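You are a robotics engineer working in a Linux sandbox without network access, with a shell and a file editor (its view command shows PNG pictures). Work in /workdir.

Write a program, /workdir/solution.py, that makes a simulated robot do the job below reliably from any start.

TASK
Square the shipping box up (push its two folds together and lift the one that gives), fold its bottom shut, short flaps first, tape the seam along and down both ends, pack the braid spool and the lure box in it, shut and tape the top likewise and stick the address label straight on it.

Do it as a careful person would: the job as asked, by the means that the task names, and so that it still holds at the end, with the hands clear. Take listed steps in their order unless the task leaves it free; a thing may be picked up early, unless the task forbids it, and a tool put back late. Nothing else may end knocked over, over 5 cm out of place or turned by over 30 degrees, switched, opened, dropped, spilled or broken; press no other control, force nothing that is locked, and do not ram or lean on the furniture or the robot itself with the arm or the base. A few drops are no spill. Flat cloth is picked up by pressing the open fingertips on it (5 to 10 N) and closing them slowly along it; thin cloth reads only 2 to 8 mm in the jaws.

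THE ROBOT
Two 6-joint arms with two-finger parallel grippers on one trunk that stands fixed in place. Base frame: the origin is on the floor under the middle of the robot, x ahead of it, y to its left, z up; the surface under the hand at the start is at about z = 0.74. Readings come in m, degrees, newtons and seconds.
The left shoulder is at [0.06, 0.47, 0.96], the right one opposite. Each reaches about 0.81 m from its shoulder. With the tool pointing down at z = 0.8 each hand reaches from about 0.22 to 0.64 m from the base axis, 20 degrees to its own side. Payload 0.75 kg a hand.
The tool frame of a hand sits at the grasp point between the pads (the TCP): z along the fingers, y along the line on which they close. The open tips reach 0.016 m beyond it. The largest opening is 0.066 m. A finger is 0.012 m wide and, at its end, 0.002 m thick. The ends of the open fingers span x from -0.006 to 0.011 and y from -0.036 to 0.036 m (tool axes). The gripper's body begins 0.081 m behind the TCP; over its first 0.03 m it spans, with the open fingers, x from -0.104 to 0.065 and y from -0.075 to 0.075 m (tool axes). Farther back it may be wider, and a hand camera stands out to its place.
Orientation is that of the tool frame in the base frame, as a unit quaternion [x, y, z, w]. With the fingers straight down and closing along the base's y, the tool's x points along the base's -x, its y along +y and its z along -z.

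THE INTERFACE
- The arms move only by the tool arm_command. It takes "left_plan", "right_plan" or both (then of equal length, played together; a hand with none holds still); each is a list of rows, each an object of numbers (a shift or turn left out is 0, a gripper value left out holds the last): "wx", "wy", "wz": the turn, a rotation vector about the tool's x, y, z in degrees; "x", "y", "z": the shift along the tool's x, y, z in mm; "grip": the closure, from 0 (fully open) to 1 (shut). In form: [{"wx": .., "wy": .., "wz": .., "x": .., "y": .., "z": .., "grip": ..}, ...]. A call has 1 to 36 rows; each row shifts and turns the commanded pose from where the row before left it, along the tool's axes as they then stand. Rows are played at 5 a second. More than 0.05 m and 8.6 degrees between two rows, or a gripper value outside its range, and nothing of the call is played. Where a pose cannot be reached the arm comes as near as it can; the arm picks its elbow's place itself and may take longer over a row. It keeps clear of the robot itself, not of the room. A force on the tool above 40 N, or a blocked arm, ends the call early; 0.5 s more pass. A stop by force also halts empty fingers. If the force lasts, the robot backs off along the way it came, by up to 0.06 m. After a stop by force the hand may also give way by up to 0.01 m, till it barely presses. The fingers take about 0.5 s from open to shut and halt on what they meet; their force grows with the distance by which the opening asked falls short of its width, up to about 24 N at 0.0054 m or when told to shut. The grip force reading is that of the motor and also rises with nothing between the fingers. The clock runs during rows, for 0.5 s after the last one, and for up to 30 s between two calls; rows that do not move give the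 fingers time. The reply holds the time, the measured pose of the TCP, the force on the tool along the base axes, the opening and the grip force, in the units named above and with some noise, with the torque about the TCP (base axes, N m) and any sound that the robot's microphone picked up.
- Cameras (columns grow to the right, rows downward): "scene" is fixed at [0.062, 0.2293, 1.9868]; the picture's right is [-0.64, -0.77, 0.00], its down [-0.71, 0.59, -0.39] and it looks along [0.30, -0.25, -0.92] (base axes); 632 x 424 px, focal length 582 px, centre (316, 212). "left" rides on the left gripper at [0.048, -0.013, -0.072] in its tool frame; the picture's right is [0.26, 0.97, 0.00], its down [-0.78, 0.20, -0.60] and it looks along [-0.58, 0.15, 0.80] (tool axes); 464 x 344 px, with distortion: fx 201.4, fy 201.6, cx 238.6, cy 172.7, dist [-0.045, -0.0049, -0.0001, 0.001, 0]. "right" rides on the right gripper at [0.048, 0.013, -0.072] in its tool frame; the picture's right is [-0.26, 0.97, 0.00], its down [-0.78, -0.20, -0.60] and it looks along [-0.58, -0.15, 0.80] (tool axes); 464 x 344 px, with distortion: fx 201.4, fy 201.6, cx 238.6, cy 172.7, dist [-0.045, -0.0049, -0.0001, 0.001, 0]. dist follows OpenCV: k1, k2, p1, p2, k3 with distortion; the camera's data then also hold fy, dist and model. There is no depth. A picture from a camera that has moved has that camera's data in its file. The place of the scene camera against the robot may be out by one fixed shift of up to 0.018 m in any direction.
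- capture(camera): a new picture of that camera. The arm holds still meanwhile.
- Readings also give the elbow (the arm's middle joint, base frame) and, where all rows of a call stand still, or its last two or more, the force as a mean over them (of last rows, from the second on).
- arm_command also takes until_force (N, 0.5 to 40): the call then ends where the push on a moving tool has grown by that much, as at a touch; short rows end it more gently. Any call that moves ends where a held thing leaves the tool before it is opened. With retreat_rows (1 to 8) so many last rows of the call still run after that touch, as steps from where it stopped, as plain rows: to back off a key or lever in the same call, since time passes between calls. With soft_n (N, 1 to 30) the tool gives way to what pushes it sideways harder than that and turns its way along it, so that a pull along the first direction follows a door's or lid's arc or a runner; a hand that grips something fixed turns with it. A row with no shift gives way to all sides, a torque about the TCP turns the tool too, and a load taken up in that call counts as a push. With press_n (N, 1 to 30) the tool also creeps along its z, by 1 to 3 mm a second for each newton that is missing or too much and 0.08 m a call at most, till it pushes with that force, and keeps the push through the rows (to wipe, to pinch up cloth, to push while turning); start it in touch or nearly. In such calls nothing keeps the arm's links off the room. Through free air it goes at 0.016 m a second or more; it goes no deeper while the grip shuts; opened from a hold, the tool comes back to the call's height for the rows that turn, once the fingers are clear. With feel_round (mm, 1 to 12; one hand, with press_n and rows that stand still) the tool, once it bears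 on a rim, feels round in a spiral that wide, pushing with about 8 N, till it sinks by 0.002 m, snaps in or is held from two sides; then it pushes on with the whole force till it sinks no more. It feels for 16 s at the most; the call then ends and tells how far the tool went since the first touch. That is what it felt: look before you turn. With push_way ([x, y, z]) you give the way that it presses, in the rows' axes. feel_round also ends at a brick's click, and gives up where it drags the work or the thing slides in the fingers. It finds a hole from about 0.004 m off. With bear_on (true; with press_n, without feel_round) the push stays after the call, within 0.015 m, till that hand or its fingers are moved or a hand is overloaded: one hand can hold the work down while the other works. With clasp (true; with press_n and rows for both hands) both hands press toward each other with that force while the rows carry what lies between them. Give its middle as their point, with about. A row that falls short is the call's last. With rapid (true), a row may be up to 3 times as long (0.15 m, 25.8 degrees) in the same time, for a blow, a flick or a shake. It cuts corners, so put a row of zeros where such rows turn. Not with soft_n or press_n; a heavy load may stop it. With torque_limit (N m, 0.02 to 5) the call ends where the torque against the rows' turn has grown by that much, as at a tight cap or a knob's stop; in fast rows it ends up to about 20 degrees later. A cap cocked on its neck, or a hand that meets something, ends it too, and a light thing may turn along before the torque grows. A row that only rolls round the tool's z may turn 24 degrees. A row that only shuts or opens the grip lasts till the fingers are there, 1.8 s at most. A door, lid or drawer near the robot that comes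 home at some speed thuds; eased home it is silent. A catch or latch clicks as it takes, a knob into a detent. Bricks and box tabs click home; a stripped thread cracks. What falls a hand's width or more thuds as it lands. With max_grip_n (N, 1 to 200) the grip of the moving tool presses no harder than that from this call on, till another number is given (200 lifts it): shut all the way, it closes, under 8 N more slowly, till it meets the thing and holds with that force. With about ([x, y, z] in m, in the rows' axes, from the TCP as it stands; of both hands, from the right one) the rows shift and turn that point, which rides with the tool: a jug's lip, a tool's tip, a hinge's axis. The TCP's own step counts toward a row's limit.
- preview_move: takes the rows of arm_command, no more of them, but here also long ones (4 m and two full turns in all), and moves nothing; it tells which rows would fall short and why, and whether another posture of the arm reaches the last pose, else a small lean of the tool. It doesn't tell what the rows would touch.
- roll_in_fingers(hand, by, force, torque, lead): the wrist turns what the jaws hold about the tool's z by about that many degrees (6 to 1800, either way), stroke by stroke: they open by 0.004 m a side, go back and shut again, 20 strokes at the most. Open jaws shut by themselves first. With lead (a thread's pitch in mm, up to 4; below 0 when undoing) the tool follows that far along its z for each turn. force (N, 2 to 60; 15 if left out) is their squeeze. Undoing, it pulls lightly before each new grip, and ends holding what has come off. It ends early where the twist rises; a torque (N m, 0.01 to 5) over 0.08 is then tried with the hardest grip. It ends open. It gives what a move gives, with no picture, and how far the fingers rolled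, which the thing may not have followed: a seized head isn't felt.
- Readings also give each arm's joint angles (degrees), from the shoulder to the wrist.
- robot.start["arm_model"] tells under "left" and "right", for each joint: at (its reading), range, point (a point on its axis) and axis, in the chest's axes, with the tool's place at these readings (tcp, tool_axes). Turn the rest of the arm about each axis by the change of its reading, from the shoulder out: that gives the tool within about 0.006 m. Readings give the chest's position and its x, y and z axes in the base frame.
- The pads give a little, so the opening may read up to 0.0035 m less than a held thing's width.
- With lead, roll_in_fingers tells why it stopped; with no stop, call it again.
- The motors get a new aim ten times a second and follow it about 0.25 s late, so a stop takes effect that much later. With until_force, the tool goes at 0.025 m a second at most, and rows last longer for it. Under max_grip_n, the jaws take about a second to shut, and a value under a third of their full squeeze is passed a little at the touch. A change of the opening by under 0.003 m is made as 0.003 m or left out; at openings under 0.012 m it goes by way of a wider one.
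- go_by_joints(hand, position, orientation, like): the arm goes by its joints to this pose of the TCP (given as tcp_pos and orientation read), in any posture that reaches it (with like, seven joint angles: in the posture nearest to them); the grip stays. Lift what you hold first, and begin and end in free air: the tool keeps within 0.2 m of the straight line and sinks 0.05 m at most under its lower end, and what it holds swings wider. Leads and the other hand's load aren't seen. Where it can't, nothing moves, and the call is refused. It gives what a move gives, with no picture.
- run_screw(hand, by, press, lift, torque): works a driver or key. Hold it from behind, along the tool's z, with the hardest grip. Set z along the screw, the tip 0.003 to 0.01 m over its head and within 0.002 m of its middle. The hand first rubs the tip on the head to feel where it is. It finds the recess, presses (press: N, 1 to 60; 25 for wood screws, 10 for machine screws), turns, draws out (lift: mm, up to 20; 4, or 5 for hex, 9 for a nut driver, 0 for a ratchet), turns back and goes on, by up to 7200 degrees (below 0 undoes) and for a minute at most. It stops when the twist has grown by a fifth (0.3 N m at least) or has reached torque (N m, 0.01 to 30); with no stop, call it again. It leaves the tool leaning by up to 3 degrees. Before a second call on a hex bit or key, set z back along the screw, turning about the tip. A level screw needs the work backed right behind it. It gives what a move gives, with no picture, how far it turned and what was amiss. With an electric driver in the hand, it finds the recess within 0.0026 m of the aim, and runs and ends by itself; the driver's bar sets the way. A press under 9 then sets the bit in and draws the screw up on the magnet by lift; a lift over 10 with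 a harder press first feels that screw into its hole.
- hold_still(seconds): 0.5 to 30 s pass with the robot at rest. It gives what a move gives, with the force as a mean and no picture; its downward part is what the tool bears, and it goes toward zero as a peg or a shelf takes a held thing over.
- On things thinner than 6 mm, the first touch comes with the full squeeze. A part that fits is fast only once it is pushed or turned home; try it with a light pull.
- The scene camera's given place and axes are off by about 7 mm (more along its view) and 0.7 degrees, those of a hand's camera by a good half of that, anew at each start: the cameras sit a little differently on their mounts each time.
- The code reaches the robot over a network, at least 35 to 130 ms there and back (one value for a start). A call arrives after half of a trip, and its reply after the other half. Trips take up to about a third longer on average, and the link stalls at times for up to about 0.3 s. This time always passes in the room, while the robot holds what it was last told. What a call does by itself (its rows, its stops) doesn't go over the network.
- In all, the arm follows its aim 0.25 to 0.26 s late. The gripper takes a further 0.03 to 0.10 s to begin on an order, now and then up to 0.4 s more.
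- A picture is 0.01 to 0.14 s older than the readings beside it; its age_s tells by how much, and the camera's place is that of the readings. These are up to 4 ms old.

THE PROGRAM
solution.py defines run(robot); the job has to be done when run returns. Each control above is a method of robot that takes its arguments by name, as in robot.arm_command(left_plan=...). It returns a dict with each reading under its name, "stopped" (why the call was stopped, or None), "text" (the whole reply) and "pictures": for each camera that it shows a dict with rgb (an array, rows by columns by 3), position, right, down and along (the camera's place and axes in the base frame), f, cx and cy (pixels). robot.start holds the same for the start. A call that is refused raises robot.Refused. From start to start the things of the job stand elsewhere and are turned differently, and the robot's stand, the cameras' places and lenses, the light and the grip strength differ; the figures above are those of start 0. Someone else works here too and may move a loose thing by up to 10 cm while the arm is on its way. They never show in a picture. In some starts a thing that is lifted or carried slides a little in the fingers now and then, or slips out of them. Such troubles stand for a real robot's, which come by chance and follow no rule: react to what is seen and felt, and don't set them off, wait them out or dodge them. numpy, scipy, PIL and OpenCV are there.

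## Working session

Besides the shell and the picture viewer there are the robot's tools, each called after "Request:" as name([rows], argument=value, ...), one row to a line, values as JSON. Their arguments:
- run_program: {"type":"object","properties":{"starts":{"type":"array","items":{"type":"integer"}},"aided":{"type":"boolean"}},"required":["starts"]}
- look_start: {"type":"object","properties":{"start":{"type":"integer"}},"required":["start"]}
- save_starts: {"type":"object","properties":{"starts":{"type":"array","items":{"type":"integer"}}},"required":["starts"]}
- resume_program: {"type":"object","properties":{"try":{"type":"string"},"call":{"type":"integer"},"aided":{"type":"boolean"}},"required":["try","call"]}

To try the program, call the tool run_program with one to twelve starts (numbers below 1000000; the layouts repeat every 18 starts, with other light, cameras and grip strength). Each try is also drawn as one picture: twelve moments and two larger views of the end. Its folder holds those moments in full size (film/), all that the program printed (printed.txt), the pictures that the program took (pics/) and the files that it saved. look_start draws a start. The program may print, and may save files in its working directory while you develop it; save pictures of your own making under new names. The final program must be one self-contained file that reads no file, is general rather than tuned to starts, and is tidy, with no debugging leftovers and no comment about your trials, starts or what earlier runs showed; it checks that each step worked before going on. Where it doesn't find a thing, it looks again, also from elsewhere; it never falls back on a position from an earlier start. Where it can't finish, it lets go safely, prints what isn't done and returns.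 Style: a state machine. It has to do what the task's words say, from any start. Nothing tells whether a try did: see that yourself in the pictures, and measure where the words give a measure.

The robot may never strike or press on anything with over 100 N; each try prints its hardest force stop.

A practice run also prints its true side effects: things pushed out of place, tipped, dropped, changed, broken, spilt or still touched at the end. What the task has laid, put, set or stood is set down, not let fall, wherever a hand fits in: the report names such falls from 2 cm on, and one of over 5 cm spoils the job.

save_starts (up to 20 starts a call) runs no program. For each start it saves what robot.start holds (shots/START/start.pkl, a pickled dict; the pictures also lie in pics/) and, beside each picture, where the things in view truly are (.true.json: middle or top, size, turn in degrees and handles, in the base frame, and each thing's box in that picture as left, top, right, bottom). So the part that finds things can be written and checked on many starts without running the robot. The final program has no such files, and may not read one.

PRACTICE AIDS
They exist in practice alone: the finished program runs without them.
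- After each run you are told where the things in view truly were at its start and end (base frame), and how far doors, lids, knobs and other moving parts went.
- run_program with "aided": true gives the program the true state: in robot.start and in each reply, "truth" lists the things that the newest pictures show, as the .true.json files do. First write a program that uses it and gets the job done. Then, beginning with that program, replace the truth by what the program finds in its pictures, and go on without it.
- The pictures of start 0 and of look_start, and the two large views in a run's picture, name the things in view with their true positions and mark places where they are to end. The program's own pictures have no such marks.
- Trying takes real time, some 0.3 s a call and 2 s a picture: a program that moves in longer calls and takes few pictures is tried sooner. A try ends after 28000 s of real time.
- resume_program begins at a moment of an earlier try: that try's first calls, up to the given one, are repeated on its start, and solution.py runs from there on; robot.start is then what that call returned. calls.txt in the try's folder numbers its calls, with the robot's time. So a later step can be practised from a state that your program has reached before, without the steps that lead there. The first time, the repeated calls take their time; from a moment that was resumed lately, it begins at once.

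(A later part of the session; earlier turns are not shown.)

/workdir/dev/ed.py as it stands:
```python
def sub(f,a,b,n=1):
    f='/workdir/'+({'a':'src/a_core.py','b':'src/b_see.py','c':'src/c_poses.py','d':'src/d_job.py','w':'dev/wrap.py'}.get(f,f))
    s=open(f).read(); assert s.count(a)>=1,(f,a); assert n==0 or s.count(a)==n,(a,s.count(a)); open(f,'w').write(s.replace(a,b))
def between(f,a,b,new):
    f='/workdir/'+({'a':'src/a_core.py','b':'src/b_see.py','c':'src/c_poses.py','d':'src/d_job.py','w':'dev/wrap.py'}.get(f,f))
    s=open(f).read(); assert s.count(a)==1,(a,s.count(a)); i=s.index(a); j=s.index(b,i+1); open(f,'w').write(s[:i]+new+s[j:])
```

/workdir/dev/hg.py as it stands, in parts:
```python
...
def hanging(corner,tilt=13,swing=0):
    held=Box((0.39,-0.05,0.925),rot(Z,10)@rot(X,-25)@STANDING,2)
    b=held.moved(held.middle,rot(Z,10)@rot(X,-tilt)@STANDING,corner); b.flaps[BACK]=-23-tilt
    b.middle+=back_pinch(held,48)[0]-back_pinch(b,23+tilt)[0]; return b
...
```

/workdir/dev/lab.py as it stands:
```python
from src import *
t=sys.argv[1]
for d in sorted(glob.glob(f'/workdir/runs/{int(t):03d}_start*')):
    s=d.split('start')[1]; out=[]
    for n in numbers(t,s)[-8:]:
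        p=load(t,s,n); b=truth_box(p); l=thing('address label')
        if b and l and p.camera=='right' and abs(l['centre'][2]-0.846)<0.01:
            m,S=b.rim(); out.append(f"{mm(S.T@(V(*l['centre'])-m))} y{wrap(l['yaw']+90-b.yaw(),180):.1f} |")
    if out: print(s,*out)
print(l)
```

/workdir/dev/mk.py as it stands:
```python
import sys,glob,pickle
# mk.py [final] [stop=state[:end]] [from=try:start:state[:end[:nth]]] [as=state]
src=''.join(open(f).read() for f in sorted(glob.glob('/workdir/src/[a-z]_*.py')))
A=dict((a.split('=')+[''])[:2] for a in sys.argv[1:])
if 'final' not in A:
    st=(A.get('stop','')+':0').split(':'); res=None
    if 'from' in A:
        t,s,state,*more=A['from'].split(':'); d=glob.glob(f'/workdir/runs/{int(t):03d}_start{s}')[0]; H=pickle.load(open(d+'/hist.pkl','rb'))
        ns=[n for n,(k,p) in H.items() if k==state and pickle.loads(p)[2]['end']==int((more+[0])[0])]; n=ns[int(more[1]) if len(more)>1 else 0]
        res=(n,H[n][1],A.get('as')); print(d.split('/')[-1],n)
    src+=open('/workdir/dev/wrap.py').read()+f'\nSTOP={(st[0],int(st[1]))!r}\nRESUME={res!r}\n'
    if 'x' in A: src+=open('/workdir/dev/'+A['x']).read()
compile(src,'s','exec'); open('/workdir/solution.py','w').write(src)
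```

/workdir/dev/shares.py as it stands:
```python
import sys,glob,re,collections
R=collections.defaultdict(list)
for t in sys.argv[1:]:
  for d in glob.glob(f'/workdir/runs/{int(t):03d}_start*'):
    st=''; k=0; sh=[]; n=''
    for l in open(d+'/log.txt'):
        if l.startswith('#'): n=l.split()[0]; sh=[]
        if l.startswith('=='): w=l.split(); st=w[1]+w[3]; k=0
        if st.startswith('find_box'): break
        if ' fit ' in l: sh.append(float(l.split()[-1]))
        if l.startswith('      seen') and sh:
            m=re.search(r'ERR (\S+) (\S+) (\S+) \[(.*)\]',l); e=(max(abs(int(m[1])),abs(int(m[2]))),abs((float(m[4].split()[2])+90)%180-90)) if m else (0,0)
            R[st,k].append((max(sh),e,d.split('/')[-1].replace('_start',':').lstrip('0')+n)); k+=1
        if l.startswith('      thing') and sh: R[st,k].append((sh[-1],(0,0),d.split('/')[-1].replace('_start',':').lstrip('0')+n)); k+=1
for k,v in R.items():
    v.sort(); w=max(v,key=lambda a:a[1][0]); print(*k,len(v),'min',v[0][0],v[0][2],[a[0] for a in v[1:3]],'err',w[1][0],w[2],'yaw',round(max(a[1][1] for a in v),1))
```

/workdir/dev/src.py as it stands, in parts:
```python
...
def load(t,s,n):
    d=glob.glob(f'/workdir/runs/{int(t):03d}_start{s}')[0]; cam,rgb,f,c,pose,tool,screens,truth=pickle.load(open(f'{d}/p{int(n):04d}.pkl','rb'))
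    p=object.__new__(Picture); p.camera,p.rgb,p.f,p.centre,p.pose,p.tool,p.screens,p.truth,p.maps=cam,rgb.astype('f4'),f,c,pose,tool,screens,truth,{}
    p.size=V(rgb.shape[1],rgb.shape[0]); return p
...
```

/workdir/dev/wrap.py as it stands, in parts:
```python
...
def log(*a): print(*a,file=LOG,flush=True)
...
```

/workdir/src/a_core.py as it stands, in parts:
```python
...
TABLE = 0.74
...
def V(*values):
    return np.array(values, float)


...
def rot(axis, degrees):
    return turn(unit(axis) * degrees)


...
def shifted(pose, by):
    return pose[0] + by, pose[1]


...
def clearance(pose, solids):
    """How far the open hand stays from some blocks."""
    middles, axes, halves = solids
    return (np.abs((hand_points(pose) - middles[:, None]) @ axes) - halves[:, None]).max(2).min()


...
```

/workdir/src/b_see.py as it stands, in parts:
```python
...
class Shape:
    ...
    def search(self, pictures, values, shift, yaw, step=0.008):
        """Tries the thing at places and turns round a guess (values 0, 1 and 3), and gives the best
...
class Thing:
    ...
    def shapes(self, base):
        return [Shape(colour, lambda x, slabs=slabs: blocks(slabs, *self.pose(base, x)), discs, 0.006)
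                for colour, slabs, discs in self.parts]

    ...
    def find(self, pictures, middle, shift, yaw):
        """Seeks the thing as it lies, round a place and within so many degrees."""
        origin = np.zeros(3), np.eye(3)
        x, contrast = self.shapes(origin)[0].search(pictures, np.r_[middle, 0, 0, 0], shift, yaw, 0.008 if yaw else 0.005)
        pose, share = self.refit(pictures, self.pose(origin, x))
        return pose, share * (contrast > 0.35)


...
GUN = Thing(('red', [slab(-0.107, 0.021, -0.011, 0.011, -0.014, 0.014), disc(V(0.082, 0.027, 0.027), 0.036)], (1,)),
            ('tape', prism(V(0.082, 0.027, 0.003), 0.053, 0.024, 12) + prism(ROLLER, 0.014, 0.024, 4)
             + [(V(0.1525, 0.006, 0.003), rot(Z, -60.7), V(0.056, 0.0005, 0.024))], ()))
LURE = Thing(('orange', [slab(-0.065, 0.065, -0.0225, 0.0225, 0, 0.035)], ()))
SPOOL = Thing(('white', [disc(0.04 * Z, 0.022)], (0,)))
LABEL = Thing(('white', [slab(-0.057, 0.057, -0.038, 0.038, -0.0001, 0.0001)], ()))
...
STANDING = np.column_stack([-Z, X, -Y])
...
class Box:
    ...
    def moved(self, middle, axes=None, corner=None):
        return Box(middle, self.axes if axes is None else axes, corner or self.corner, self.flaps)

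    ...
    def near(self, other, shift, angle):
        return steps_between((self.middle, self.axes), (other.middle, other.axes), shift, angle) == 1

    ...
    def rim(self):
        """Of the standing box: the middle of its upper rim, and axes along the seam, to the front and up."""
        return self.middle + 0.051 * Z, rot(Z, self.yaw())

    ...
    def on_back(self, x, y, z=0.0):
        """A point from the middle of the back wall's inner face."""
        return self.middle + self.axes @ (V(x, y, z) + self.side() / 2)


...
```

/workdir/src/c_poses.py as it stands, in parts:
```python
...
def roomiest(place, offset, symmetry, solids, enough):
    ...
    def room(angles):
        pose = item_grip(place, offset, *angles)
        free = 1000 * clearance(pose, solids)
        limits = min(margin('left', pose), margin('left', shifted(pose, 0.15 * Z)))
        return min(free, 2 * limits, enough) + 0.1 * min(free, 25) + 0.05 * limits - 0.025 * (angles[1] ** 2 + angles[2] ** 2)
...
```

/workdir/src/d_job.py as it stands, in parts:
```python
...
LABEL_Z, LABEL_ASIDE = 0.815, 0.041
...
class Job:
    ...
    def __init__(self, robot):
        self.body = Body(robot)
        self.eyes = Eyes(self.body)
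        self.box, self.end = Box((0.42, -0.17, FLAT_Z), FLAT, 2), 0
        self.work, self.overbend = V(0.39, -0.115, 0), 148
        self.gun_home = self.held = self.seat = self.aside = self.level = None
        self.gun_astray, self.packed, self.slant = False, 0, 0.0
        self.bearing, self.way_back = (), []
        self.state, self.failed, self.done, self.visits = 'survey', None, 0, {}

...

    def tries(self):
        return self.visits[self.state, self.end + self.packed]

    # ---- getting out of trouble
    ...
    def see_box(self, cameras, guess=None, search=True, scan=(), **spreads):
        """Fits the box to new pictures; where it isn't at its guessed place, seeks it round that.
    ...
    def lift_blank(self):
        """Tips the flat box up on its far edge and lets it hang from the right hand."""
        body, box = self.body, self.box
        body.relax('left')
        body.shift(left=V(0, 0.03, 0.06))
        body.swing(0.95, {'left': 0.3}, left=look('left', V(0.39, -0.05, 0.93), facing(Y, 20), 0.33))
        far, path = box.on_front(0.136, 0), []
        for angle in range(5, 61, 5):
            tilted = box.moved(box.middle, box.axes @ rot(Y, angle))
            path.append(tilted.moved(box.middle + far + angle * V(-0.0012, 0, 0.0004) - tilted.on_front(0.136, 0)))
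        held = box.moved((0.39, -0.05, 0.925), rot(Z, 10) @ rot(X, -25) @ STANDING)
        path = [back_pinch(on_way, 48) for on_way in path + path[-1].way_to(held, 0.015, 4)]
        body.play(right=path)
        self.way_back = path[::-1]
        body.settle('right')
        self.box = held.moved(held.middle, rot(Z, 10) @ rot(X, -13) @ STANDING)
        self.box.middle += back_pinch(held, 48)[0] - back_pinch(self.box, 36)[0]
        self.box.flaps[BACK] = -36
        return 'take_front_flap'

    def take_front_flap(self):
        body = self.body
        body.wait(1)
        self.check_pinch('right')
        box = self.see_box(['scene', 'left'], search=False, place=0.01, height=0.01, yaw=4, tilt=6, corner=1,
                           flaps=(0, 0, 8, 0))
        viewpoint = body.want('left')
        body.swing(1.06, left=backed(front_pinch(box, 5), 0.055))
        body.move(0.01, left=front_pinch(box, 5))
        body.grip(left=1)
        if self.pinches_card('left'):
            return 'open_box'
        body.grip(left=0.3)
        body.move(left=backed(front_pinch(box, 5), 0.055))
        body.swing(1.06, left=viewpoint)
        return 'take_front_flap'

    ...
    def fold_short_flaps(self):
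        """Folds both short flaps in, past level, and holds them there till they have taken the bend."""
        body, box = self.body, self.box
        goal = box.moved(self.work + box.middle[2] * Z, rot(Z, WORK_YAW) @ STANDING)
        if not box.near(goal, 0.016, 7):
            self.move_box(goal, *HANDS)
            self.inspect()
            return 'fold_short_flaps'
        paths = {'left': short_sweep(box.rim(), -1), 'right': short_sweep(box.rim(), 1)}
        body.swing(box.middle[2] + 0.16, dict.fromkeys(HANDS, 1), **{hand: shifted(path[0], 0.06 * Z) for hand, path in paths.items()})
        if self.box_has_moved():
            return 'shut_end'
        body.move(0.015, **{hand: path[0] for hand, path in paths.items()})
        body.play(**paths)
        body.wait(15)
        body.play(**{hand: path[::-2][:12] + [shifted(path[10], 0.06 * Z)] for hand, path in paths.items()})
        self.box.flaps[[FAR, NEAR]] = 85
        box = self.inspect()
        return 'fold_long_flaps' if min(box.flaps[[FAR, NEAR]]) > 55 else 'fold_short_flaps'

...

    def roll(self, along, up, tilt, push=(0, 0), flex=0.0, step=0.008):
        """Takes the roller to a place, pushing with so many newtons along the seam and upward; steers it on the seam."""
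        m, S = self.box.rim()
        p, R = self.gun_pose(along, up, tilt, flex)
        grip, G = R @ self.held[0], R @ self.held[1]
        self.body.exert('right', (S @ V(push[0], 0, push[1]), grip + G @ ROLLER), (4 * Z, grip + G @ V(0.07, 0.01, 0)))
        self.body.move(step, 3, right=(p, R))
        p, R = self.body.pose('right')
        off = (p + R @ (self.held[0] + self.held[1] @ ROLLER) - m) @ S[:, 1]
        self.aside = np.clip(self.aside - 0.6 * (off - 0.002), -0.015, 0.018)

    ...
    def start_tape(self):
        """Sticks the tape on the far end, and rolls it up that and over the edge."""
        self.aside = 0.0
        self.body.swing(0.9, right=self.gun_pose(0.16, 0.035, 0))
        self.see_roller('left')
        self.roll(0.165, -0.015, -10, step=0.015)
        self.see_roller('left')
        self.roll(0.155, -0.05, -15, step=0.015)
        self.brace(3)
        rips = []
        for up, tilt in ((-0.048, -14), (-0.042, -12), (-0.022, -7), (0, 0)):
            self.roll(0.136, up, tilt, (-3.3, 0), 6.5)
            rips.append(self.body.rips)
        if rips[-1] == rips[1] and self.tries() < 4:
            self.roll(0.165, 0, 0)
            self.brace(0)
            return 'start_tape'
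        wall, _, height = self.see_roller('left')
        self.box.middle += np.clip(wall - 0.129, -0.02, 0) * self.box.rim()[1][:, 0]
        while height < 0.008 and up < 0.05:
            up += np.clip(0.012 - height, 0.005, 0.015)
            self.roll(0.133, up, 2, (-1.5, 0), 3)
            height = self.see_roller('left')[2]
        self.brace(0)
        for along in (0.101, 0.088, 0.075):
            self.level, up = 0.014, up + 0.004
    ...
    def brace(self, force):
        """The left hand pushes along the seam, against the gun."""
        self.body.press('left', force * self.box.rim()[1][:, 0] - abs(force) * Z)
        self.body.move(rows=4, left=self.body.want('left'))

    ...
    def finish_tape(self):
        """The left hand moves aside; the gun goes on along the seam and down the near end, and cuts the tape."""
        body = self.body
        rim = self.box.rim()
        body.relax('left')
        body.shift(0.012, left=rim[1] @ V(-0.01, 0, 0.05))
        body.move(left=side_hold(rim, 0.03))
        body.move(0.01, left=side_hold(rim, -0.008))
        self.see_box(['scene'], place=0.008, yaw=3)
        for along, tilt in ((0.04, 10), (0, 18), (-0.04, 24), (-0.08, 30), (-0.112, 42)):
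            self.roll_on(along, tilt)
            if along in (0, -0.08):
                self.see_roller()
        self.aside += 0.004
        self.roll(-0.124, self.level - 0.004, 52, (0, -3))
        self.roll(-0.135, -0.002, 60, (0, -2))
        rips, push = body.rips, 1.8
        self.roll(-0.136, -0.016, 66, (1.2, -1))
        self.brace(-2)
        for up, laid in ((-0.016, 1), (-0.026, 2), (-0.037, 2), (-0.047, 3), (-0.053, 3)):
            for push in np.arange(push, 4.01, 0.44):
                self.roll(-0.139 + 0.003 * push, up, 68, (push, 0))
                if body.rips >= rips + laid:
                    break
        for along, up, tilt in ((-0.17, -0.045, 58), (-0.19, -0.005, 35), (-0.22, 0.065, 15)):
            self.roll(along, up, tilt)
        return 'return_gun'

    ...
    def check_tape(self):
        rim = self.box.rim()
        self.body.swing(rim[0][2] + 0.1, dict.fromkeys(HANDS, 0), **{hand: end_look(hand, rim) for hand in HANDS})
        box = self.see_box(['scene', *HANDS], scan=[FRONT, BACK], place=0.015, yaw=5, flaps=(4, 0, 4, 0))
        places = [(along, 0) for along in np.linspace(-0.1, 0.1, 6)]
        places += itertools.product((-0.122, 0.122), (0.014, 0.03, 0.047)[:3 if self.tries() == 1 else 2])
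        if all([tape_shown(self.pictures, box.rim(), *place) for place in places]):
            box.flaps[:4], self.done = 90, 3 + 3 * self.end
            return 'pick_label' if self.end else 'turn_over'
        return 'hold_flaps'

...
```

```bash
cd /workdir && dev/R 100 27 91 109 | cut -c1-140; awk '/== pick_label/{f=1} f&&/fit|thing|==/{print; if(++k==9) exit}' runs/100_start27/log.txt;  awk '/== pick_item/{f=1} f&&/fit|thing|==/{print; if(++k==6) exit}' runs/100_start19/log.txt; dev/R 100 28 293 306 | cut -c1-110; cd dev; python3 lab.py 100; cd ..; python3 dev/shares.py 100
```

```text
#91 |l 256 -74 1012 e 13 6 -4 w3.0 |r 489 -206 1026 e 0 -5 4 w2.7 || 409 -126 904 y9 c135 [-7 0 -28 -0 0 -0 -0 0]
#92 || 408 -126 904 y9 c135 [-7 0 -28 -0 0 -0 -0 0]
#93 |l 383 13 991 e -1 -2 5 w2.7 |r 332 -215 998 e 1 2 5 w2.4 LIMl 1 || 393 -108 881 y-35 c90 [-12 0 -28 -0 3 -0 -0 0]
#94 |l 384 14 991 e 0 -1 4 w39.6 |r 332 -216 998 e 1 2 4 w39.6 || 395 -96 876 y-38 c90 [-0 0 -29 -0 2 -0 -1 0]
#95 |l 388 30 1025 e -4 3 -15 w39.6 |r 317 -237 1045 e -1 0 2 w39.6 LIMl -2 || 396 -96 876 y-38 c90 [-0 0 -29 -0 2 -0 -1 0]
== check_square end 0
#96 |l 312 68 1103 e 0 -1 -2 w39.6 |r 351 -254 1174 e -1 -1 1 w39.6 LIMl -3 || 396 -97 876 y-38 c90 [-0 0 -29 -0 2 -0 -1 0]
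      seen 387 -98 876 y-38 c91 [-0 0 -25 0 0 0 0 0]
== fold_short_flaps end 0
#100 |l 367 37 1031 e -1 3 -11 w52.5 |r 309 -214 1042 e -1 1 4 w52.5 LIMl -2 || 395 -97 876 y-38 c90 [-0 0 -29 -0 2 -0 -1 0]
#101 |l 378 21 997 e 1 0 2 w52.5 |r 324 -195 991 e 0 0 2 w52.5 LIMl -1 || 395 -96 876 y-38 c90 [-0 0 -29 -0 2 -0 -1 0]
#102 |l 377 19 997 e 0 -2 2 w2.4 |r 323 -195 989 e -1 1 0 w2.4 LIMl 0 || 395 -96 876 y-38 c90 [-1 0 -27 -0 2 -0 -1 0]
#103 |l 368 9 997 e -5 5 2 w2.4 |r 333 -213 993 e 0 3 4 w2.4 LIMl -4 || 396 -110 879 y-36 c94 [1 0 -28 -0 -3 -0 -0 0]
#104 |l 368 8 972 e -5 5 -23 w39.3 |r 333 -215 991 e 0 2 2 w39.6 LIMl -3 || 394 -111 876 y-35 c93 [1 0 -29 -0 -1 -0 -0 0]
#105 |l 358 25 1022 e -16 21 -28 w39.3 |r 318 -235 1041 e -1 1 3 w39.6 LIMl -10
#106 |l 312 68 1102 e 1 -1 -2 w39.3 |r 351 -254 1175 e -1 0 1 w39.6 LIMl -3
      seen 386 -112 876 y-35 c95 [2 1 -28 2 0 0 0 0]
== fold_short_flaps end 0
== pick_label end 1 at call 451 cpu 62
      fit white share 1.00
      thing 555 170 815 -4
== pick_label end 1 at call 455 cpu 63
      fit white share 0.93
      thing 553 170 815 -2
      fit white share 0.83
      thing 554 171 815 -2
== lay_label end 1 at call 471 cpu 64
== pick_item end 1 at call 253 cpu 31
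      fit orange share 1.00
      thing 349 326 740 -70
== pick_item end 1 at call 256 cpu 33
      fit orange share 0.99
      thing 347 327 740 -69
#293 |l 410 -78 980 e -2 1 -3 w56.3 LIMl -0
== pick_item end 1
#294 |l 361 243 1016 e 0 -1 -1 || 374 -91 792 y-0 c92 [1 0 1 -1 90 ? ? ?]
      thing 360 208 740 0
      thing 503 151 815 17
#297 |l 357 210 968 e 0 0 -1 || 374 -91 792 y-0 c92 [1 0 ? -1 90 90 ? 90]
#298 |l 356 207 846 e -1 -3 2
#299 |l 357 211 844 e 0 1 -1
      thing 360 208 740 0
#301 |l 358 212 815 e 0 1 0 || 374 -91 793 y-0 c92 [1 0 ? -1 90 90 90 90]
#302 |l 359 213 768 e 1 2 -1 SINGl 5
#303 |l 359 213 768 e 1 3 -1 w51.2 SINGl 5 B 371 207 760 y60 t0
#304 |l 360 213 987 e 2 3 -3 w51.2 B 372 205 979 y61 t1 || 374 -91 792 y-0 c92 [1 0 ? -1 90 90 ? 90]
== place_item end 1
#305 |l 355 -16 991 e 0 2 2 w51.2 B 362 -28 983 y15 t7 || 374 -91 792 y-0 c92 [1 0 1 -1 90 90 90 90]
19 1 41 2 y-0.2 | 0 40 2 y-0.2 |
20 1 41 2 y-0.0 | 1 41 2 y-0.2 |
21 -3 42 2 y0.1 | -3 42 2 y-0.6 |
22 3 41 2 y-0.3 | 2 40 2 y-0.8 |
24 0 38 2 y-1.0 | 0 38 2 y-1.2 |
27 9 39 3 y-0.3 | 9 39 2 y-0.7 |
28 0 38 2 y-3.4 | 0 38 2 y-2.9 |
31 -1 41 2 y-1.0 | -1 41 2 y-0.7 |
43 3 42 2 y-1.2 | 3 42 2 y-1.2 |
{'name': 'address label', 'centre': [0.571, 0.09, 0.815], 'size': [0.076, 0.114, 0.0], 'yaw': -90.0, 'tilt': 0, 'foot_top_z': [0.814, 0.816]}
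place_blank0 0 13 min 0.94 100:24#45 [0.98, 0.98] err 10 100:20#45 yaw 0.6
place_blank0 1 13 min 0.95 100:31#49 [0.95, 0.96] err 10 100:20#49 yaw 0.8
place_blank0 2 10 min 0.94 100:27#60 [0.96, 0.96] err 10 100:20#58 yaw 0.7
hook_flap0 0 11 min 0.87 100:28#69 [0.88, 0.97] err 11 100:20#61 yaw 1.0
hook_flap0 1 11 min 0.83 100:28#78 [0.88, 0.9] err 11 100:20#70 yaw 0.6
take_front_flap0 0 16 min 0.29 100:44#123 [0.29, 0.3] err 28 100:44#105 yaw 6.0
check_square0 0 9 min 0.6 100:24#99 [0.63, 0.66] err 10 100:20#96 yaw 1.0
fold_short_flaps0 0 10 min 0.51 100:24#101 [0.54, 0.55] err 10 100:20#98 yaw 1.0
fold_short_flaps0 1 9 min 0.55 100:31#106 [0.58, 0.61] err 10 100:20#106 yaw 1.2
check_flaps0 0 11 min 0.85 100:31#282 [0.87, 0.87] err 10 100:20#146 yaw 1.0
fetch_gun0 0 12 min 0.57 100:21#156 [0.58, 0.61] err 0 100:21#156 yaw 0
fetch_gun0 1 12 min 0.71 100:20#151 [0.72, 0.72] err 0 100:20#151 yaw 0
check_gun0 0 12 min 0.0 100:43#166 [0.73, 0.76] err 0 100:43#166 yaw 0
check_tape0 0 11 min 0.67 100:19#229 [0.67, 0.68] err 11 100:20#228 yaw 1.2
finish_tape0 0 10 min 0.75 100:24#188 [0.8, 0.83] err 12 100:20#187 yaw 1.0
turn_over0 0 9 min 0.83 100:21#242 [0.84, 0.87] err 10 100:20#231 yaw 1.1
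place_box1 0 9 min 0.86 100:31#390 [0.89, 0.91] err 9 100:20#251 yaw 0.9
pick_item1 0 21 min 0.71 100:20#255 [0.74, 0.78] err 0 100:20#255 yaw 0
pick_item1 1 20 min 0.75 100:21#308 [0.8, 0.83] err 0 100:21#308 yaw 0
pick_item1 2 20 min 0.0 100:21#293 [0.81, 0.83] err 0 100:21#293 yaw 0
pick_item1 3 9 min 0.62 100:21#269 [0.76, 0.8] err 0 100:21#269 yaw 0
place_item1 0 18 min 0.68 100:31#408 [0.68, 0.69] err 10 100:20#265 yaw 1.1
shut_end1 0 9 min 0.88 100:31#448 [0.91, 0.92] err 9 100:20#303 yaw 1.0
fold_short_flaps1 0 18 min 0.79 100:31#458 [0.88, 0.9] err 11 100:20#315 yaw 0.9
fold_short_flaps1 1 9 min 0.82 100:31#468 [0.86, 0.9] err 10 100:20#323 yaw 0.7
check_flaps1 0 12 min 0.76 100:31#596 [0.83, 0.85] err 9 100:27#371 yaw 1.4
fetch_gun1 0 12 min 0.57 100:21#392 [0.58, 0.59] err 0 100:21#392 yaw 0
fetch_gun1 1 12 min 0.69 100:27#377 [0.73, 0.74] err 0 100:27#377 yaw 0
check_gun1 0 12 min 0.61 100:27#447 [0.74, 0.75] err 0 100:27#447 yaw 0
check_tape1 0 12 min 0.67 100:19#449 [0.67, 0.7] err 10 100:20#440 yaw 1.3
finish_tape1 0 11 min 0.77 100:31#639 [0.78, 0.83] err 10 100:20#399 yaw 0.8
pick_label1 0 13 min 0.74 100:28#477 [0.75, 0.75] err 0 100:28#477 yaw 0
pick_label1 1 9 min 0.74 100:24#588 [0.8, 0.83] err 0 100:24#588 yaw 0
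lay_label1 0 9 min 0.48 100:24#600 [0.49, 0.52] err 10 100:20#458 yaw 1.4
press_label1 0 9 min 0.74 100:31#738 [0.8, 0.82] err 11 100:20#481 yaw 0.8
press_label1 1 9 min 0.81 100:31#738 [0.9, 0.94] err 0 100:31#738 yaw 0
press_label1 2 9 min 0.73 100:21#537 [0.77, 0.82] err 11 100:20#495 yaw 0.8
press_label1 3 9 min 0.92 100:27#512 [0.92, 0.94] err 0 100:27#512 yaw 0
make_room1 0 3 min 0.89 100:21#480 [0.91, 0.92] err 6 100:28#473 yaw 0.6
```

```bash
cd /workdir && for d in runs/099_start* runs/100_start*; do awk '/== check_square/{f=1} f&&/seen/{printf "%s,%s,%s,%s ",$2,$3,$6,$9; exit}' $d/log.txt; done; echo; sed -n 159,238p src/b_see.py; cd dev; cat > ct.py <<'E'
from src import *
o=(np.zeros(3),np.eye(3))
for t in sys.argv[1:]:
  for d in sorted(glob.glob(f'/workdir/runs/{int(t):03d}_start*')):
    s=d.split('start')[1]; state=None; caps=[]; out=f'{t} {s}'; k=0; box=None
    for l in open(d+'/log.txt'):
        if l.startswith('=='):
            state=l.split()[1]; caps=[]; k+=state=='place_item'
        if ' cap ' in l:
            caps.append(int(l.split()[0][1:]))
            if len(caps)==2 and state in('pick_item','pick_label'):
                P=[load(t,s,n) for n in caps]
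                n,th,m,sh,y=('A',LABEL,V(.57,.15,LABEL_Z),.2,40) if state=='pick_label' else ('S',SPOOL,V(.38,.16,TABLE),.25,0) if k else ('L',LURE,V(.38,.16,TABLE),.25,90)
                out+=f" {n}{caps[0]}:{th.shapes(o)[0].search(P,np.r_[m,0,0,0],sh,y,.008 if y else .005)[1]:.2f}"
    print(out)
E
python3 ct.py 99 100
```

```text
385,-106,-37,c90 389,-105,-36,c90 380,-107,-37,c88 389,-106,-37,c89 373,-102,-39,c92 390,-106,-36,c88 390,-109,-37,c88 389,-107,-36,c88 389,-105,-36,c88 387,-104,-37,c93 388,-107,-37,c88 389,-105,-37,c89 389,-104,-36,c89 392,-108,-38,c89 387,-98,-38,c91 390,-101,-38,c88 391,-107,-36,c90 389,-103,-37,c89 
    def fit(self, pictures, values, spread, reaches=(12, 6, 3, 3), adjust=None, extra=None, also=()):
        """Fits the values to the pictures, each held near its guess by its spread (0 fixes it).

        `adjust` sets the pictures' poses from the values, `extra` adds residuals in pixels, and
        `also` names shapes of other colours that share the values.
        Gives the values, the share of the outline that lies on an edge, and the values' spreads.
        """
        guess, spread = np.array(values, float), np.array(spread, float)
        free, z = np.flatnonzero(spread), np.zeros(np.count_nonzero(spread))

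        def unpack(z):
            x = guess.copy()
            x[free] += z * spread[free]
            if adjust:
                adjust(x)
            return x

        def residuals(z):
            x = unpack(z)
            solids = {shape: shape.build(x) for shape in (self, *also)}
            parts = [((picture.project(self.points(solids[shape], ids, places)) - found) * normals).sum(1)
                     for shape, picture, ids, places, found, normals in matches]
            return np.concatenate(parts + ([extra(x)] if extra else []))

        for reach in reaches:
            x, matches, total = unpack(z), [], 0
            for shape, picture in itertools.product((self, *also), pictures):
                ids, places, pixels, normals = shape.outline(picture, x)
                found, clear = picture.edges(shape.colour, pixels, normals, reach)
                matches.append((shape, picture, ids[clear], places[clear], found[clear], normals[clear]))
                total += len(ids)
            r = residuals(z)
            J = np.column_stack([(residuals(z + 1e-3 * e) - r) / 1e-3 for e in np.eye(len(z))])
            z0 = z
            for _ in range(5):
                now = r + J @ (z - z0)
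                weights = 1 / (1 + (now / (reach / 4)) ** 2) / (0.6 + reach / 8) ** 2
                information = J.T @ (J * weights[:, None]) + np.eye(len(z))
                z = z - np.linalg.solve(information, J.T @ (weights * now) + z)
        share = np.count_nonzero(np.abs(residuals(z)) < 1.5) / max(total, 20)
        left = np.zeros(len(guess))
        left[free] = spread[free] * np.sqrt(np.diag(np.linalg.inv(information)))
        return unpack(z), share, left

    def evidence(self, pictures, values):
        """How well the colour ends at the outline, summed along it."""
        total = 0
        for picture in pictures:
            _, _, pixels, normals = self.outline(picture, values)
            inner, outer = (picture.sample(picture.colour(self.colour), pixels + k * normals) for k in (-4, 4))
            total += (inner - outer - 0.35).sum()
        return total

    def search(self, pictures, values, shift, yaw, step=0.008):
        """Tries the thing at places and turns round a guess (values 0, 1 and 3), and gives the best
        one with the contrast across its outline."""
        values = np.array(values, float)
        grid = np.arange(-shift, shift + 1e-6, step)
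        moves = np.array([(dx, dy, 0) for dx in grid for dy in grid])
        best = -1, values
        for turned in np.arange(-yaw, yaw + 1e-6, 5):
            x = values.copy()
            x[3] += turned
            score, count = np.zeros(len(moves)), np.zeros(len(moves))
            for picture in pictures:
                ids, places, _, normals = self.outline(picture, x, whole=True)
                some = slice(None, None, len(ids) // 60 + 1)
                points = self.points(self.build(x), ids[some], places[some]) + moves[:, None]
                pixels = picture.project(points)
                across = normals[some] * (0.75 * step * picture.f / np.maximum(picture.depth(points), 0.05))[..., None]
                seen = picture.inside(pixels) & (picture.sample(picture.hidden(), pixels) < 0.5)
                colour = picture.colour(self.colour)
                score += ((picture.sample(colour, pixels - across) - picture.sample(colour, pixels + across)) * seen).sum(1)
                count += seen.sum(1)
            score /= np.maximum(count, 0.7 * count.max() + 10)
            if score.max() > best[0]:
                x[:2] += moves[score.argmax(), :2]
                best = score.max(), x
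        return best[1], best[0]

99 18 L350:0.70 L361:0.52 S388:0.50 A561:0.59
99 23
99 25 L258:0.73 L273:0.75 L286:0.55 L302:0.74 L316:0.74
99 26 L350:0.87 S377:0.45 S391:0.65 A852:0.62 A862:0.60
99 29 L412:0.89 S438:0.57 A613:0.52 A623:0.51
99 30 L465:0.65 S490:0.64 A752:0.39
99 32 L256:0.90 S282:0.62 A449:0.61
99 33
99 34 L258:0.83 S282:0.58 A448:0.63
99 35 L255:0.91 S281:0.60 A547:0.52
100 19 L255:0.27 L258:0.59 S284:0.37 A452:0.45
100 20 L254:0.45 S277:0.55 A443:0.54
100 21 L265:0.66 S288:0.56 S296:0.47 S307:0.50 A473:0.58 A483:0.54
100 22 L256:0.74 S281:0.59 A450:0.45
100 24 L255:0.93 S281:0.51 A583:0.56
100 27 L267:0.51 S290:0.49 A454:0.20 A458:0.57
100 28 L270:0.95 S295:0.58 A466:0.59 A476:0.56
100 31 L393:0.87 S420:0.64 A686:0.60 A696:0.57
100 43 L311:0.51 S336:0.66 A532:0.62
100 44
```

```bash
cd /workdir && python3 - <<'E'
import sys; sys.path.insert(0,'dev')
from ed import *
sub('b',"share * (contrast > 0.35)","share * min(contrast / 0.35, 1)")
sub('d',"if not box.near(goal, 0.016, 7):","if not box.near(goal, 0.02, 7):")
sub('d',"""        box = self.see_box(['scene', 'left'], search=False, place=0.01, height=0.01, yaw=4, tilt=6, corner=1,
                           flaps=(0, 0, 8, 0))
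""","""        guess = self.hanging.moved(self.hanging.middle, corner=(2, 22, 42)[(self.tries() - 1) % 3])
        guess.middle += self.hanging.on_back(0, 0) - guess.on_back(0, 0)
        box = self.see_box(['scene', 'left'], guess, search=False, place=0.01, height=0.01, yaw=4, tilt=6, corner=4,
                           flaps=(0, 0, 8, 0))
""")
sub('d',"""        self.box = held.moved(held.middle, rot(Z, 10) @ rot(X, -13) @ STANDING)
""","""        self.box = self.hanging = held.moved(held.middle, rot(Z, 10) @ rot(X, -13) @ STANDING)
""")
sub('d',"self.gun_home = self.held = self.seat = self.aside = self.level = None","self.pictures = self.hanging = self.picked = None\n        self.gun_home = self.held = self.seat = self.aside = self.level = None")
sub('c',"        free = 1000 * clearance(pose, solids)\n","        free = 1000 * min(clearance(shifted(pose, up * Z), solids) for up in (0, 0.025, 0.05))\n")
between('d',"        rips = []\n","        wall, _, height","""        rips, more = self.body.rips, 0
        for up, tilt, laid in ((-0.048, -14, 0), (-0.042, -12, 1), (-0.022, -7, 2), (0, 0, 2)):
            for more in range(more, 5):
                self.roll(0.136, up, tilt, (-3.3 - 0.6 * more, 0), 6.5 + more)
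                if self.body.rips >= rips + laid:
                    break
""")
sub('d',"force * self.box.rim()[1][:, 0] - abs(force) * Z)","force * self.box.rim()[1][:, 0] - 2.3 * abs(force) * Z)")
sub('d',"def roll(self, along, up, tilt, push=(0, 0), flex=0.0, step=0.008):","def roll(self, along, up, tilt, push=(0, 0), flex=0.0, step=0.008, across=0.002):")
sub('d',"np.clip(self.aside - 0.6 * (off - 0.002), -0.015, 0.018)","np.clip(self.aside - 0.6 * (off - across), -0.015, 0.028)")
sub('d',"""        self.aside += 0.004
        self.roll(-0.124, self.level - 0.004, 52, (0, -3))
        self.roll(-0.135, -0.002, 60, (0, -2))
        rips, push = body.rips, 1.8
        self.roll(-0.136, -0.016, 66, (1.2, -1))
""","""        self.aside += 0.004
        self.roll(-0.124, self.level - 0.004, 52, (0, -3))
        self.roll(-0.135, -0.002, 60, (0, -2))
        rips, push = body.rips, 1.8
        self.roll(-0.136, -0.016, 66, (1.2, -1), across=0.005)
""")
sub('d',"self.roll(-0.139 + 0.003 * push, up, 68, (push, 0))","self.roll(-0.139 + 0.003 * push, up, 68, (push, 0), across=0.005 * push - 0.004)")
sub('d',"[:3 if self.tries() == 1 else 2])","[:3 if self.tries('finish_tape') < 3 else 2])")
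sub('d',"""    def tries(self):
        return self.visits[self.state, self.end + self.packed]
""","""    def tries(self, state=None):
        return self.visits.get((state or self.state, self.end + self.packed), 0)
""")
E
python3 dev/mk.py from=100:31:start_tape:0 stop=turn_over
```

```text
100_start31 159
```

Request:
resume_program(try="100_start31", call=159, aided=true)

```text
start 31: the program ran to its end; ended at 503 s after 77 calls; force stops 0; side effects: none; picture: runs/101_start31/film.png
truly, at the start (base frame, m): braid spool middle [0.429, 0.101, 0.76], turned 48.0 degrees; shipping box inside top [0.414, -0.137, 0.828], turned -84.0 degrees; lure box middle [0.316, 0.144, 0.757], turned 75.0 degrees; address label middle [0.55, 0.08, 0.815], turned -87.0 degrees; shipping box front bottom flap middle [0.365, -0.142, 0.742], turned to 0.0 degrees (shut 90.0, open 0.0); shipping box back bottom flap middle [0.383, -0.311, 0.752], turned to 0.0 degrees (shut 90.0, open 0.0); shipping box left bottom flap middle [0.366, -0.106, 0.749], turned to 0.0 degrees (shut 90.0, open 0.0); shipping box back wall middle [0.476, -0.301, 0.752], turned to 178.0 degrees (shut 90.0, open 0.0); shipping box left wall middle [0.455, -0.097, 0.749], turned to 2.0 degrees (shut 90.0, open 0.0); shipping box front top flap middle [0.552, -0.122, 0.742], turned to 0.0 degrees (shut 90.0, open 0.0); shipping box left top flap middle [0.545, -0.088, 0.749], turned to 0.0 degrees (shut 90.0, open 0.0); shipping box back top flap middle [0.569, -0.291, 0.752], turned to 0.0 degrees (shut 90.0, open 0.0); label feeder middle [0.576, 0.081, 0.777], turned -87.0 degrees; red tape gun middle [0.441, -0.52, 0.769], turned 15.0 degrees; leaflet middle [0.75,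 -0.236, 0.873], turned -98.0 degrees; black crank grip middle [0.48, 0.435, 0.766], turned -90.0 degrees
truly, at the end (base frame, m): shipping box middle [0.453, -0.04, 0.876], turned 143.0 degrees; braid spool middle [0.429, 0.101, 0.76], turned 48.0 degrees; shipping box inside top [0.401, -0.11, 0.921], turned 143.0 degrees; lure box middle [0.316, 0.144, 0.757], turned 75.0 degrees; address label middle [0.55, 0.08, 0.815], turned -87.0 degrees; shipping box left bottom flap middle [0.463, -0.154, 0.923], turned to 90.0 degrees (shut 90.0, open 0.0); shipping box left wall middle [0.496, -0.181, 0.876], turned to 88.0 degrees (shut 90.0, open 0.0); shipping box right bottom flap middle [0.335, -0.063, 0.923], turned to 90.0 degrees (shut 90.0, open 0.0); shipping box right wall middle [0.301, -0.036, 0.876], turned to 88.0 degrees (shut 90.0, open 0.0); shipping box back bottom flap middle [0.37, -0.142, 0.927], turned to 90.2 degrees (shut 90.0, open 0.0); shipping box front bottom flap middle [0.427, -0.075, 0.927], turned to 90.3 degrees (shut 90.0, open 0.0); shipping box back wall middle [0.345, -0.176, 0.876], turned to 92.0 degrees (shut 90.0, open 0.0); shipping box left top flap middle [0.497, -0.181, 0.787], turned to -0.2 degrees (shut 90.0, open 0.0); shipping box right top flap middle [0.301, -0.036, 0.787], turned to 0.4 degrees (shut 90.0, open 0.0); shipping box back top flap middle [0.345, -0.176, 0.783], turned to 1.2 degrees (shut 90.0, open 0.0); leaflet middle [0.75, -0.236, 0.873], turned -98.0 degrees
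truly, parts that move: shipping box front bottom flap turns from 90 (shut) to 0 (open) degrees: 0 at the start, -11.3 to 90.3 on the way, 90.3 at the end; shipping box back bottom flap turns from 90 (shut) to 0 (open) degrees: 0 at the start, -49 to 90.3 on the way, 90.2 at the end; shipping box left bottom flap turns from 90 (shut) to 0 (open) degrees: 0 at the start, 0 to 144.1 on the way, 90 at the end; shipping box back wall turns from 90 (shut) to 0 (open) degrees: 178 at the start, 45 to 178 on the way, 92 at the end; shipping box left wall turns from 90 (shut) to 0 (open) degrees: 2 at the start, 2 to 135 on the way, 88 at the end; shipping box front top flap turns from 90 (shut) to 0 (open) degrees: 0 at the start, -0.1 to 9.2 on the way, 1.1 at the end; shipping box left top flap turns from 90 (shut) to 0 (open) degrees: 0 at the start, -0.2 to 0 on the way, -0.2 at the end; shipping box back top flap turns from 90 (shut) to 0 (open) degrees: 0 at the start, -2.7 to 3 on the way, 1.2 at the end
Not done: pack the box, fold the top shut, tape the top, stick the label on
```

```bash
cd /workdir && cat > dev/Q <<'E'
#!/bin/bash
awk -v lo=$3 -v hi=$4 '/^#/{n=substr($1,2)+0} n>=lo&&n<=hi' $(printf "/workdir/runs/%03d_start%s" $1 $2)/log.txt | grep -E "^#.*(GUN|\|l)|heard" | sed -E 's/ t[0-9]+ \|r [-0-9 ]*e/ e/; s/ F [-0-9]* [-0-9]* [-0-9]*//; s/ up -1.*//; s/ g[0-9]+ GUN.*psi/ p/; s/.*heard(.*)/\1/' | sed -E ':a;N;$!ba;s/\n:/ /g' | cut -c1-120
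E
chmod +x dev/Q; dev/S 101; dev/Q 101 31 167 216
```

```text
31: StTa159 FiTa187 ReGu215 ChGu228 ChTa230 TuOv236 #236 | Not done: pack the box, fold the top shut, tape the top, stick the label on
#167 e 0 -1 0 w22.0 p 43 de -0 Q 164 3 -44 tilt -15 off 2
#168 t390 |l 399 -106 945 e 1 -3 17 w65.6 g0
#169 e -4 3 -6 w23.3 p 43 de 7 Q 137 1 -48 tilt -15 off 1 || 399 -109 876 yaw -37  rip']
#170 e -3 3 -9 w23.3 p 43 de 7 Q 136 2 -43 tilt -13 off 0
#171 e -4 3 -8 w23.3 p 43 de 7 Q 138 3 -23 tilt -8 off 1
#172 e -6 3 -4 w23.5 p 44 de 7 Q 136 -1 -18 tilt -8 off -0  rip']
#173 e -3 5 -5 w23.8 p 45 de 8 Q 136 2 3 tilt -1 off -1  rip']
#176 e -3 7 -5 w22.2 p 45 de 3 Q 128 10 12 tilt 2 off 1
#179 e -4 8 -7 w22.0 p 44 de 2 Q 123 11 19 tilt 0 off 3
#182 t402 |l 393 -110 945 e -5 -7 17 w65.6 g0
#183 e 1 -1 -5 w22.0 p 44 de 2 Q 115 2 24 tilt 2 off 1
#184 e 3 -5 -5 w22.0 p 44 de 1 Q 114 -1 15 tilt 2 off 0
#185 e 2 -4 -1 w22.0 p 45 de 1 Q 84 0 15 tilt 2 off 0  rip']
#188 t408 |l 390 -99 976 e 0 -2 -3 w65.8 g0 || 399 -109 876 yaw -37
#189 t411 |l 414 -34 971 e 3 0 2 w65.8 g0
#190 t412 |l 412 -36 946 e 1 -2 15 w65.8 g1 || 397 -111 876 yaw -37
#192 e 1 -2 0 w22.0 p 45 de 1 Q 54 1 15 tilt 11 off -1 || 397 -111 876 yaw -37  rip, rip']
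#193 e 0 -3 -1 w22.0 p 46 de 1 Q 10 -2 15 tilt 18 off -1  rip']
#195 e 2 -2 -2 w22.0 p 45 de 2 Q -26 4 15 tilt 25 off -0  rip']
#196 e 2 -3 -1 w22.0 p 45 de 2 Q -67 3 15 tilt 31 off -1  rip']
#198 e 2 -2 0 w22.0 p 44 de 2 Q -100 8 15 tilt 44 off 0  rip, rip']
#199 e 1 -1 2 w22.0 p 44 de 2 Q -115 11 15 tilt 54 off 0
#200 e -3 -1 -2 w22.0 p 45 de -0 Q -136 2 1 tilt 59 off -1
#201 e 5 -4 -3 w22.0 p 46 de -4 Q -137 -2 -24 tilt 62 off -3 || 398 -112 876 yaw -37
#202 t431 |l 412 -37 946 e 1 -2 15 w66.0 g0
#203 e 4 -5 0 w22.4 p 47 de -5 Q -137 -4 -24 tilt 63 off -4
#204 e 3 -4 1 w22.4 p 48 de -6 Q -139 -5 -25 tilt 62 off -5
#205 e 2 -3 0 w22.4 p 49 de -6 Q -140 -6 -26 tilt 62 off -5
#206 e 1 -3 0 w22.7 p 50 de -7 Q -139 -8 -26 tilt 62 off -7  rip']
#207 e 2 -3 3 w22.7 p 51 de -6 Q -139 -8 -34 tilt 62 off -8
#208 e 2 -3 0 w23.1 p 53 de -7 Q -141 -13 -38 tilt 62 off -9  rip']
#209 e 3 -4 2 w23.1 p 54 de -8 Q -142 -17 -47 tilt 61 off -11
#210 e 4 -4 3 w23.1 p 54 de -8 Q -142 -15 -58 tilt 61 off -10
#211 e 5 -5 1 w23.8 p 55 de -9 Q -143 -17 -62 tilt 60 off -12
#212 e 6 -6 -2 w24.2 p 55 de -10 Q -144 -20 -72 tilt 59 off -13
#213 e 0 0 -8 w22.0 p 55 de -6 Q -187 -14 -56 tilt 53 off -12
#214 e 1 1 -6 w22.0 p 55 de -6 Q -208 -21 -7 tilt 29 off -11
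#215 e 0 3 -6 w22.0 p 55 de -5 Q -234 -23 71 tilt 10 off -10  snap']
#216 t453 |l 414 -33 979 e 3 1 -2 w65.8 g0 || 399 -108 876 yaw -37
```

```bash
cd /workdir && ls runs | head -24 | tr '\n' ' '; for d in $(ls runs | head -12); do echo "== $d $(wc -l < runs/$d/calls.txt) calls"; tail -n 22 runs/$d/solution.py | grep -ci "fold\|push"; done 2>/dev/null | paste - -; cat dev/e1.py | head -50 | cut -c1-200
```

```text
002_start0 003_start0 004_start0 005_start0 006_start17 007_start7 008_start7 009_start7 010_start4 011_start4 012_start0 013_start0 014_start0 015_start0 016_start4 017_start4 018_start4 019_start4 020_start11 021_start4 022_start4 023_start4 024_start4 025_start4 == 002_start0 26 calls	0
== 003_start0 38 calls	0
== 004_start0 19 calls	0
== 005_start0 43 calls	0
== 006_start17 11 calls	0
== 007_start7 18 calls	0
== 008_start7 27 calls	0
== 009_start7 35 calls	0
== 010_start4 24 calls	0
== 011_start4 52 calls	0
== 012_start0 16 calls	0
== 013_start0 37 calls	0
def run(robot):
    b=Bot(robot)
    print([a for a in dir(robot) if not a.startswith('_')])
    t0=time.time()
    r=b.move(left=([0.33,0.25,1.0],DOWN), right=([0.50,-0.175,1.0],frame([0.5,0,-1],[0,1,0])))
    print(r['text']); print(r.keys(), r['pictures'].keys(), time.time()-t0)
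    b.cap('right'); print(b.last['text'], b.last.keys(), time.time()-t0)
    b.move(right=([0.56,-0.28,0.95],frame([0.3,0,-1],[0,1,0]))); b.cap('right')
    b.move(right=([0.56,-0.08,0.95],frame([0.3,0,-1],[0,1,0]))); b.cap('right')
    b.move(right=([0.56,-0.175,0.88],frame([0.3,0,-1],[0,1,0]))); b.cap('right')
    b.move(right=([0.40,-0.3,1.0],DOWN))
    b.move(right=([0.36,-0.49,0.9],DOWN), left=([0.42,0.14,0.9],DOWN)); b.cap('right'); b.cap('left'); b.cap('scene')
    b.move(right=([0.44,-0.49,0.86],DOWN), left=([0.40,0.16,0.83],frame([0.6,0,-1],[0,1,0]))); b.cap('right'); b.cap('left')
    b.move(right=([0.44,-0.49,0.9],DOWN), left=([0.40,0.16,0.95],DOWN))
    R=rot([0,0,1],-90)@DOWN
    b.move(right=([0.46,-0.36,0.82],R), left=([0.50,0.27,0.95],R)); b.cap('right')
    b.move(right=([0.46,-0.40,0.80],R), left=([0.50,0.26,0.80],R)); b.cap('right'); b.cap('left')
    b.move(right=([0.50,-0.42,0.85],R), left=([0.50,0.26,0.95],R)); b.cap('right'); b.cap('left')
    print(robot.preview_move(right_plan=[dict(x=300,y=200,z=-100)]))
    print(time.time()-t0)
```

```bash
cd /workdir && for d in 003_start0 004_start0 005_start0 007_start7 008_start7 009_start7; do echo "=== $d"; awk '/^def run/{f=1} f' runs/$d/solution.py | cut -c1-170 | head -24; done | head -130
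```

```text
=== 003_start0
def run(robot):
    b=Bot(robot)
    RL=rot(X,-5)@DOWN; RR=rot(X,18)@DOWN
    tipR=V(0,-0.033,0.016)
    def tcp(tip,R,off): return tip-R@off
    b.move(left=(V(0.42,0.045,0.85),RL), right=(tcp(V(0.40,-0.395,0.85),RR,tipR),RR),grip={'left':1,'right':0})
    b.move(left=(V(0.42,0.045,0.785),RL), right=(tcp(V(0.40,-0.395,0.77),RR,tipR),RR),step=0.02)
    b.cap('left','right')
    for k in range(8):
        b.rel(left=(0,0,-0.005),right=(0,0,-0.005))
    b.cap('left','right','scene'); b.box()
    b.rel(left=(0,0,0.008),right=(0,0,0.008))
    for k in range(10):
        b.rel(left=(0,-0.0025,0),right=(0,0.004,0)); b.box()
    b.cap('left','right','scene'); b.box()
    b.save()
    for k in range(6):
        b.rel(right=(0,0.001,0.008)); b.box()
    b.cap('left','right','scene'); b.box()
=== 004_start0
def run(robot):
    b=Bot(robot)
    try: exp(b)
    finally: b.snap()

RESUME=None
def exp(b):
    RL=rot(X,-5)@DOWN; RR=rot(X,10)@DOWN
    tipR=V(0,-0.033,0.016)
    def tcp(tip,R,off): return tip-R@off
    b.move(left=(V(0.42,0.045,0.85),RL), right=(tcp(V(0.40,-0.391,0.85),RR,tipR),RR),grip={'left':1,'right':0})
    b.move(left=(V(0.42,0.045,0.752),RL), right=(tcp(V(0.40,-0.391,0.736),RR,tipR),RR),step=0.015)
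    b.rel(left=(0,-0.02,0),right=(0,0.025,0),n=5); b.box()
    for k in range(8):
        b.rel(left=(0,-0.003,0),right=(0,0.006,0)); b.box()
    b.cap('scene'); b.box()
    for k in range(6):
        b.rel(right=(0,0.002,0.012)); b.box()
    b.cap('scene'); b.box()
=== 005_start0
def run(robot):
    b=Bot(robot)
    try: exp(b)
    finally: b.snap()

RESUME=b"\x80\x04\x95\xc6\x01\x00\x00\x00\x00\x00\x00K\x12}\x94(\x8c\x04left\x94\x8c\x16numpy._core.multiarray\x94\x8c\x0c_reconstruct\x94\x93\x94\x8c\x05numpy\x94\x8c\x0
def about(b,h,off,R):
    p,R0=b.cmd[h]; return (p+R0@off-R@off,R)
def exp(b):
    tipR=V(0,-0.033,0.012); tipL=V(0,0,0.012)
    def ramp():
        for k in range(5):
            b.rel(left=(-0.003,-0.004,0),right=(0.0005,0.008,0)); b.box()
            if b.thing('shipping box left wall')['now']>5: return True
            if b.last['stopped']: return False
        b.rel(left=(0.015,0.02,0),right=(-0.0025,-0.04,0),n=5)
    b.rel(right=(0,0.003,-0.035),n=5)
    if ramp(): return
    b.move(left=about(b,'left',tipL,rot(X,-20)@DOWN),right=about(b,'right',tipR,rot(X,-3)@DOWN),ang=3)
    b.cap('left','right')
    if ramp(): return
    b.move(left=about(b,'left',tipL,rot(X,-32)@DOWN),right=about(b,'right',tipR,rot(X,-8)@DOWN),ang=3)
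    b.cap('left','right')
    if ramp(): return
=== 007_start7
def run(robot):
    b=Bot(robot)
    try: exp(b)
    finally: b.snap()

RESUME=None
def tcp(tip,R,off): return tip-R@off
def exp(b):
    RL=rot(X,-10)@DOWN; RR=rot(X,3)@DOWN
    tipL=V(0,0.033,0.016)
    b.move(left=(tcp(V(0.41,0.045,0.85),RL,tipL),RL), right=(V(0.40,-0.397,0.87),RR),grip={'left':0,'right':1})
    b.move(left=(tcp(V(0.41,0.045,0.736),RL,tipL),RL), right=(V(0.40,-0.397,0.752),RR),step=0.015)
    b.rel(left=(-0.002,-0.022,0),right=(0,0.028,0),n=5); b.box()
    for k in range(4):
        b.rel(left=(0,-0.001,0.012)); b.box()
    for k in range(8):
        b.rel(left=(0,-0.005,0.008),right=(0,0.003,0)); b.box()
    b.cap('scene','left','right'); b.box()
=== 008_start7
def run(robot):
    b=Bot(robot)
    try: exp(b)
    finally: b.snap()

RESUME=None
def tcp(tip,R,off): return tip-R@off
def exp(b):
    rng=np.random.default_rng(0)
    for k in range(14):
        b.move(left=(V(0.36,0.22,0.98)+rng.uniform(-.06,.06,3),Rot.from_rotvec(rng.uniform(-.4,.4,3)).as_matrix()@DOWN),right=(V(0.36,-0.25,0.98)+rng.uniform(-.06,.06,3),
    RL=rot(X,-10)@DOWN; RR=rot(X,3)@DOWN
    tipL=V(0,0.033,0.016)
    b.move(left=(tcp(V(0.40,0.045,0.85),RL,tipL),RL), right=(V(0.40,-0.397,0.87),RR),grip={'left':0,'right':1})
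    b.move(left=(tcp(V(0.40,0.045,0.736),RL,tipL),RL), right=(V(0.40,-0.397,0.754),RR),step=0.015)
    b.rel(left=(-0.002,-0.018,0),right=(0,0.02,0),n=5); b.box()
    b.rel(left=(0,0,0),right=(0,0,0),n=10,clasp=True,press_n=10); b.box(); log(b.last['text'][-500:])
    for k in range(6):
        b.rel(left=(0,0,0.012),right=(0,0,0),n=5,clasp=True,press_n=10); b.box()
    b.cap('scene','left','right'); b.box()
=== 009_start7
def run(robot):
    b=Bot(robot)
    try: exp(b)
    finally: b.snap()
def jac(h,q):
    p,R,e,w=fk(h,q); Rw=rot(Z,q[0]); F=Rw@rot(Y,q[1]+q[2])
    axes=[Z,Rw@Y,Rw@Y,F@Z,F@rot(Z,q[3])@Y,R@Z]; pts=[SH[h],SH[h],e,w,w,w]
    return np.column_stack([np.r_[np.cross(a,p-o),a] for a,o in zip(axes,pts)])

RESUME=b'\x80\x04\x95\xc6\x01\x00\x00\x00\x00\x00\x00K\x18}\x94(\x8c\x04left\x94\x8c\x16numpy._core.multiarray\x94\x8c\x0c_reconstruct\x94\x93\x94\x8c\x05numpy\x94\x8c\x0
def about(b,h,off,R):
    p,R0=b.cmd[h]; return (p+R0@off-R@off,R)
def exp(b):
    tipR=V(0,0,0.012); tipL=V(0,0.033,0.012)
    def test():
        b.box()
        return b.thing('shipping box left wall')['now']>4
    b.rel(left=(0,0,0),right=(0,0,0.006),n=5,clasp=True,press_n=15)
    if test(): return
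    for f in (20,24):
        b.rel(left=(0,0,0),right=(0,0,0),n=8,clasp=True,press_n=f)
        if test(): return
    b.cap('right','left')
    for a in (7,11,15,19):
```

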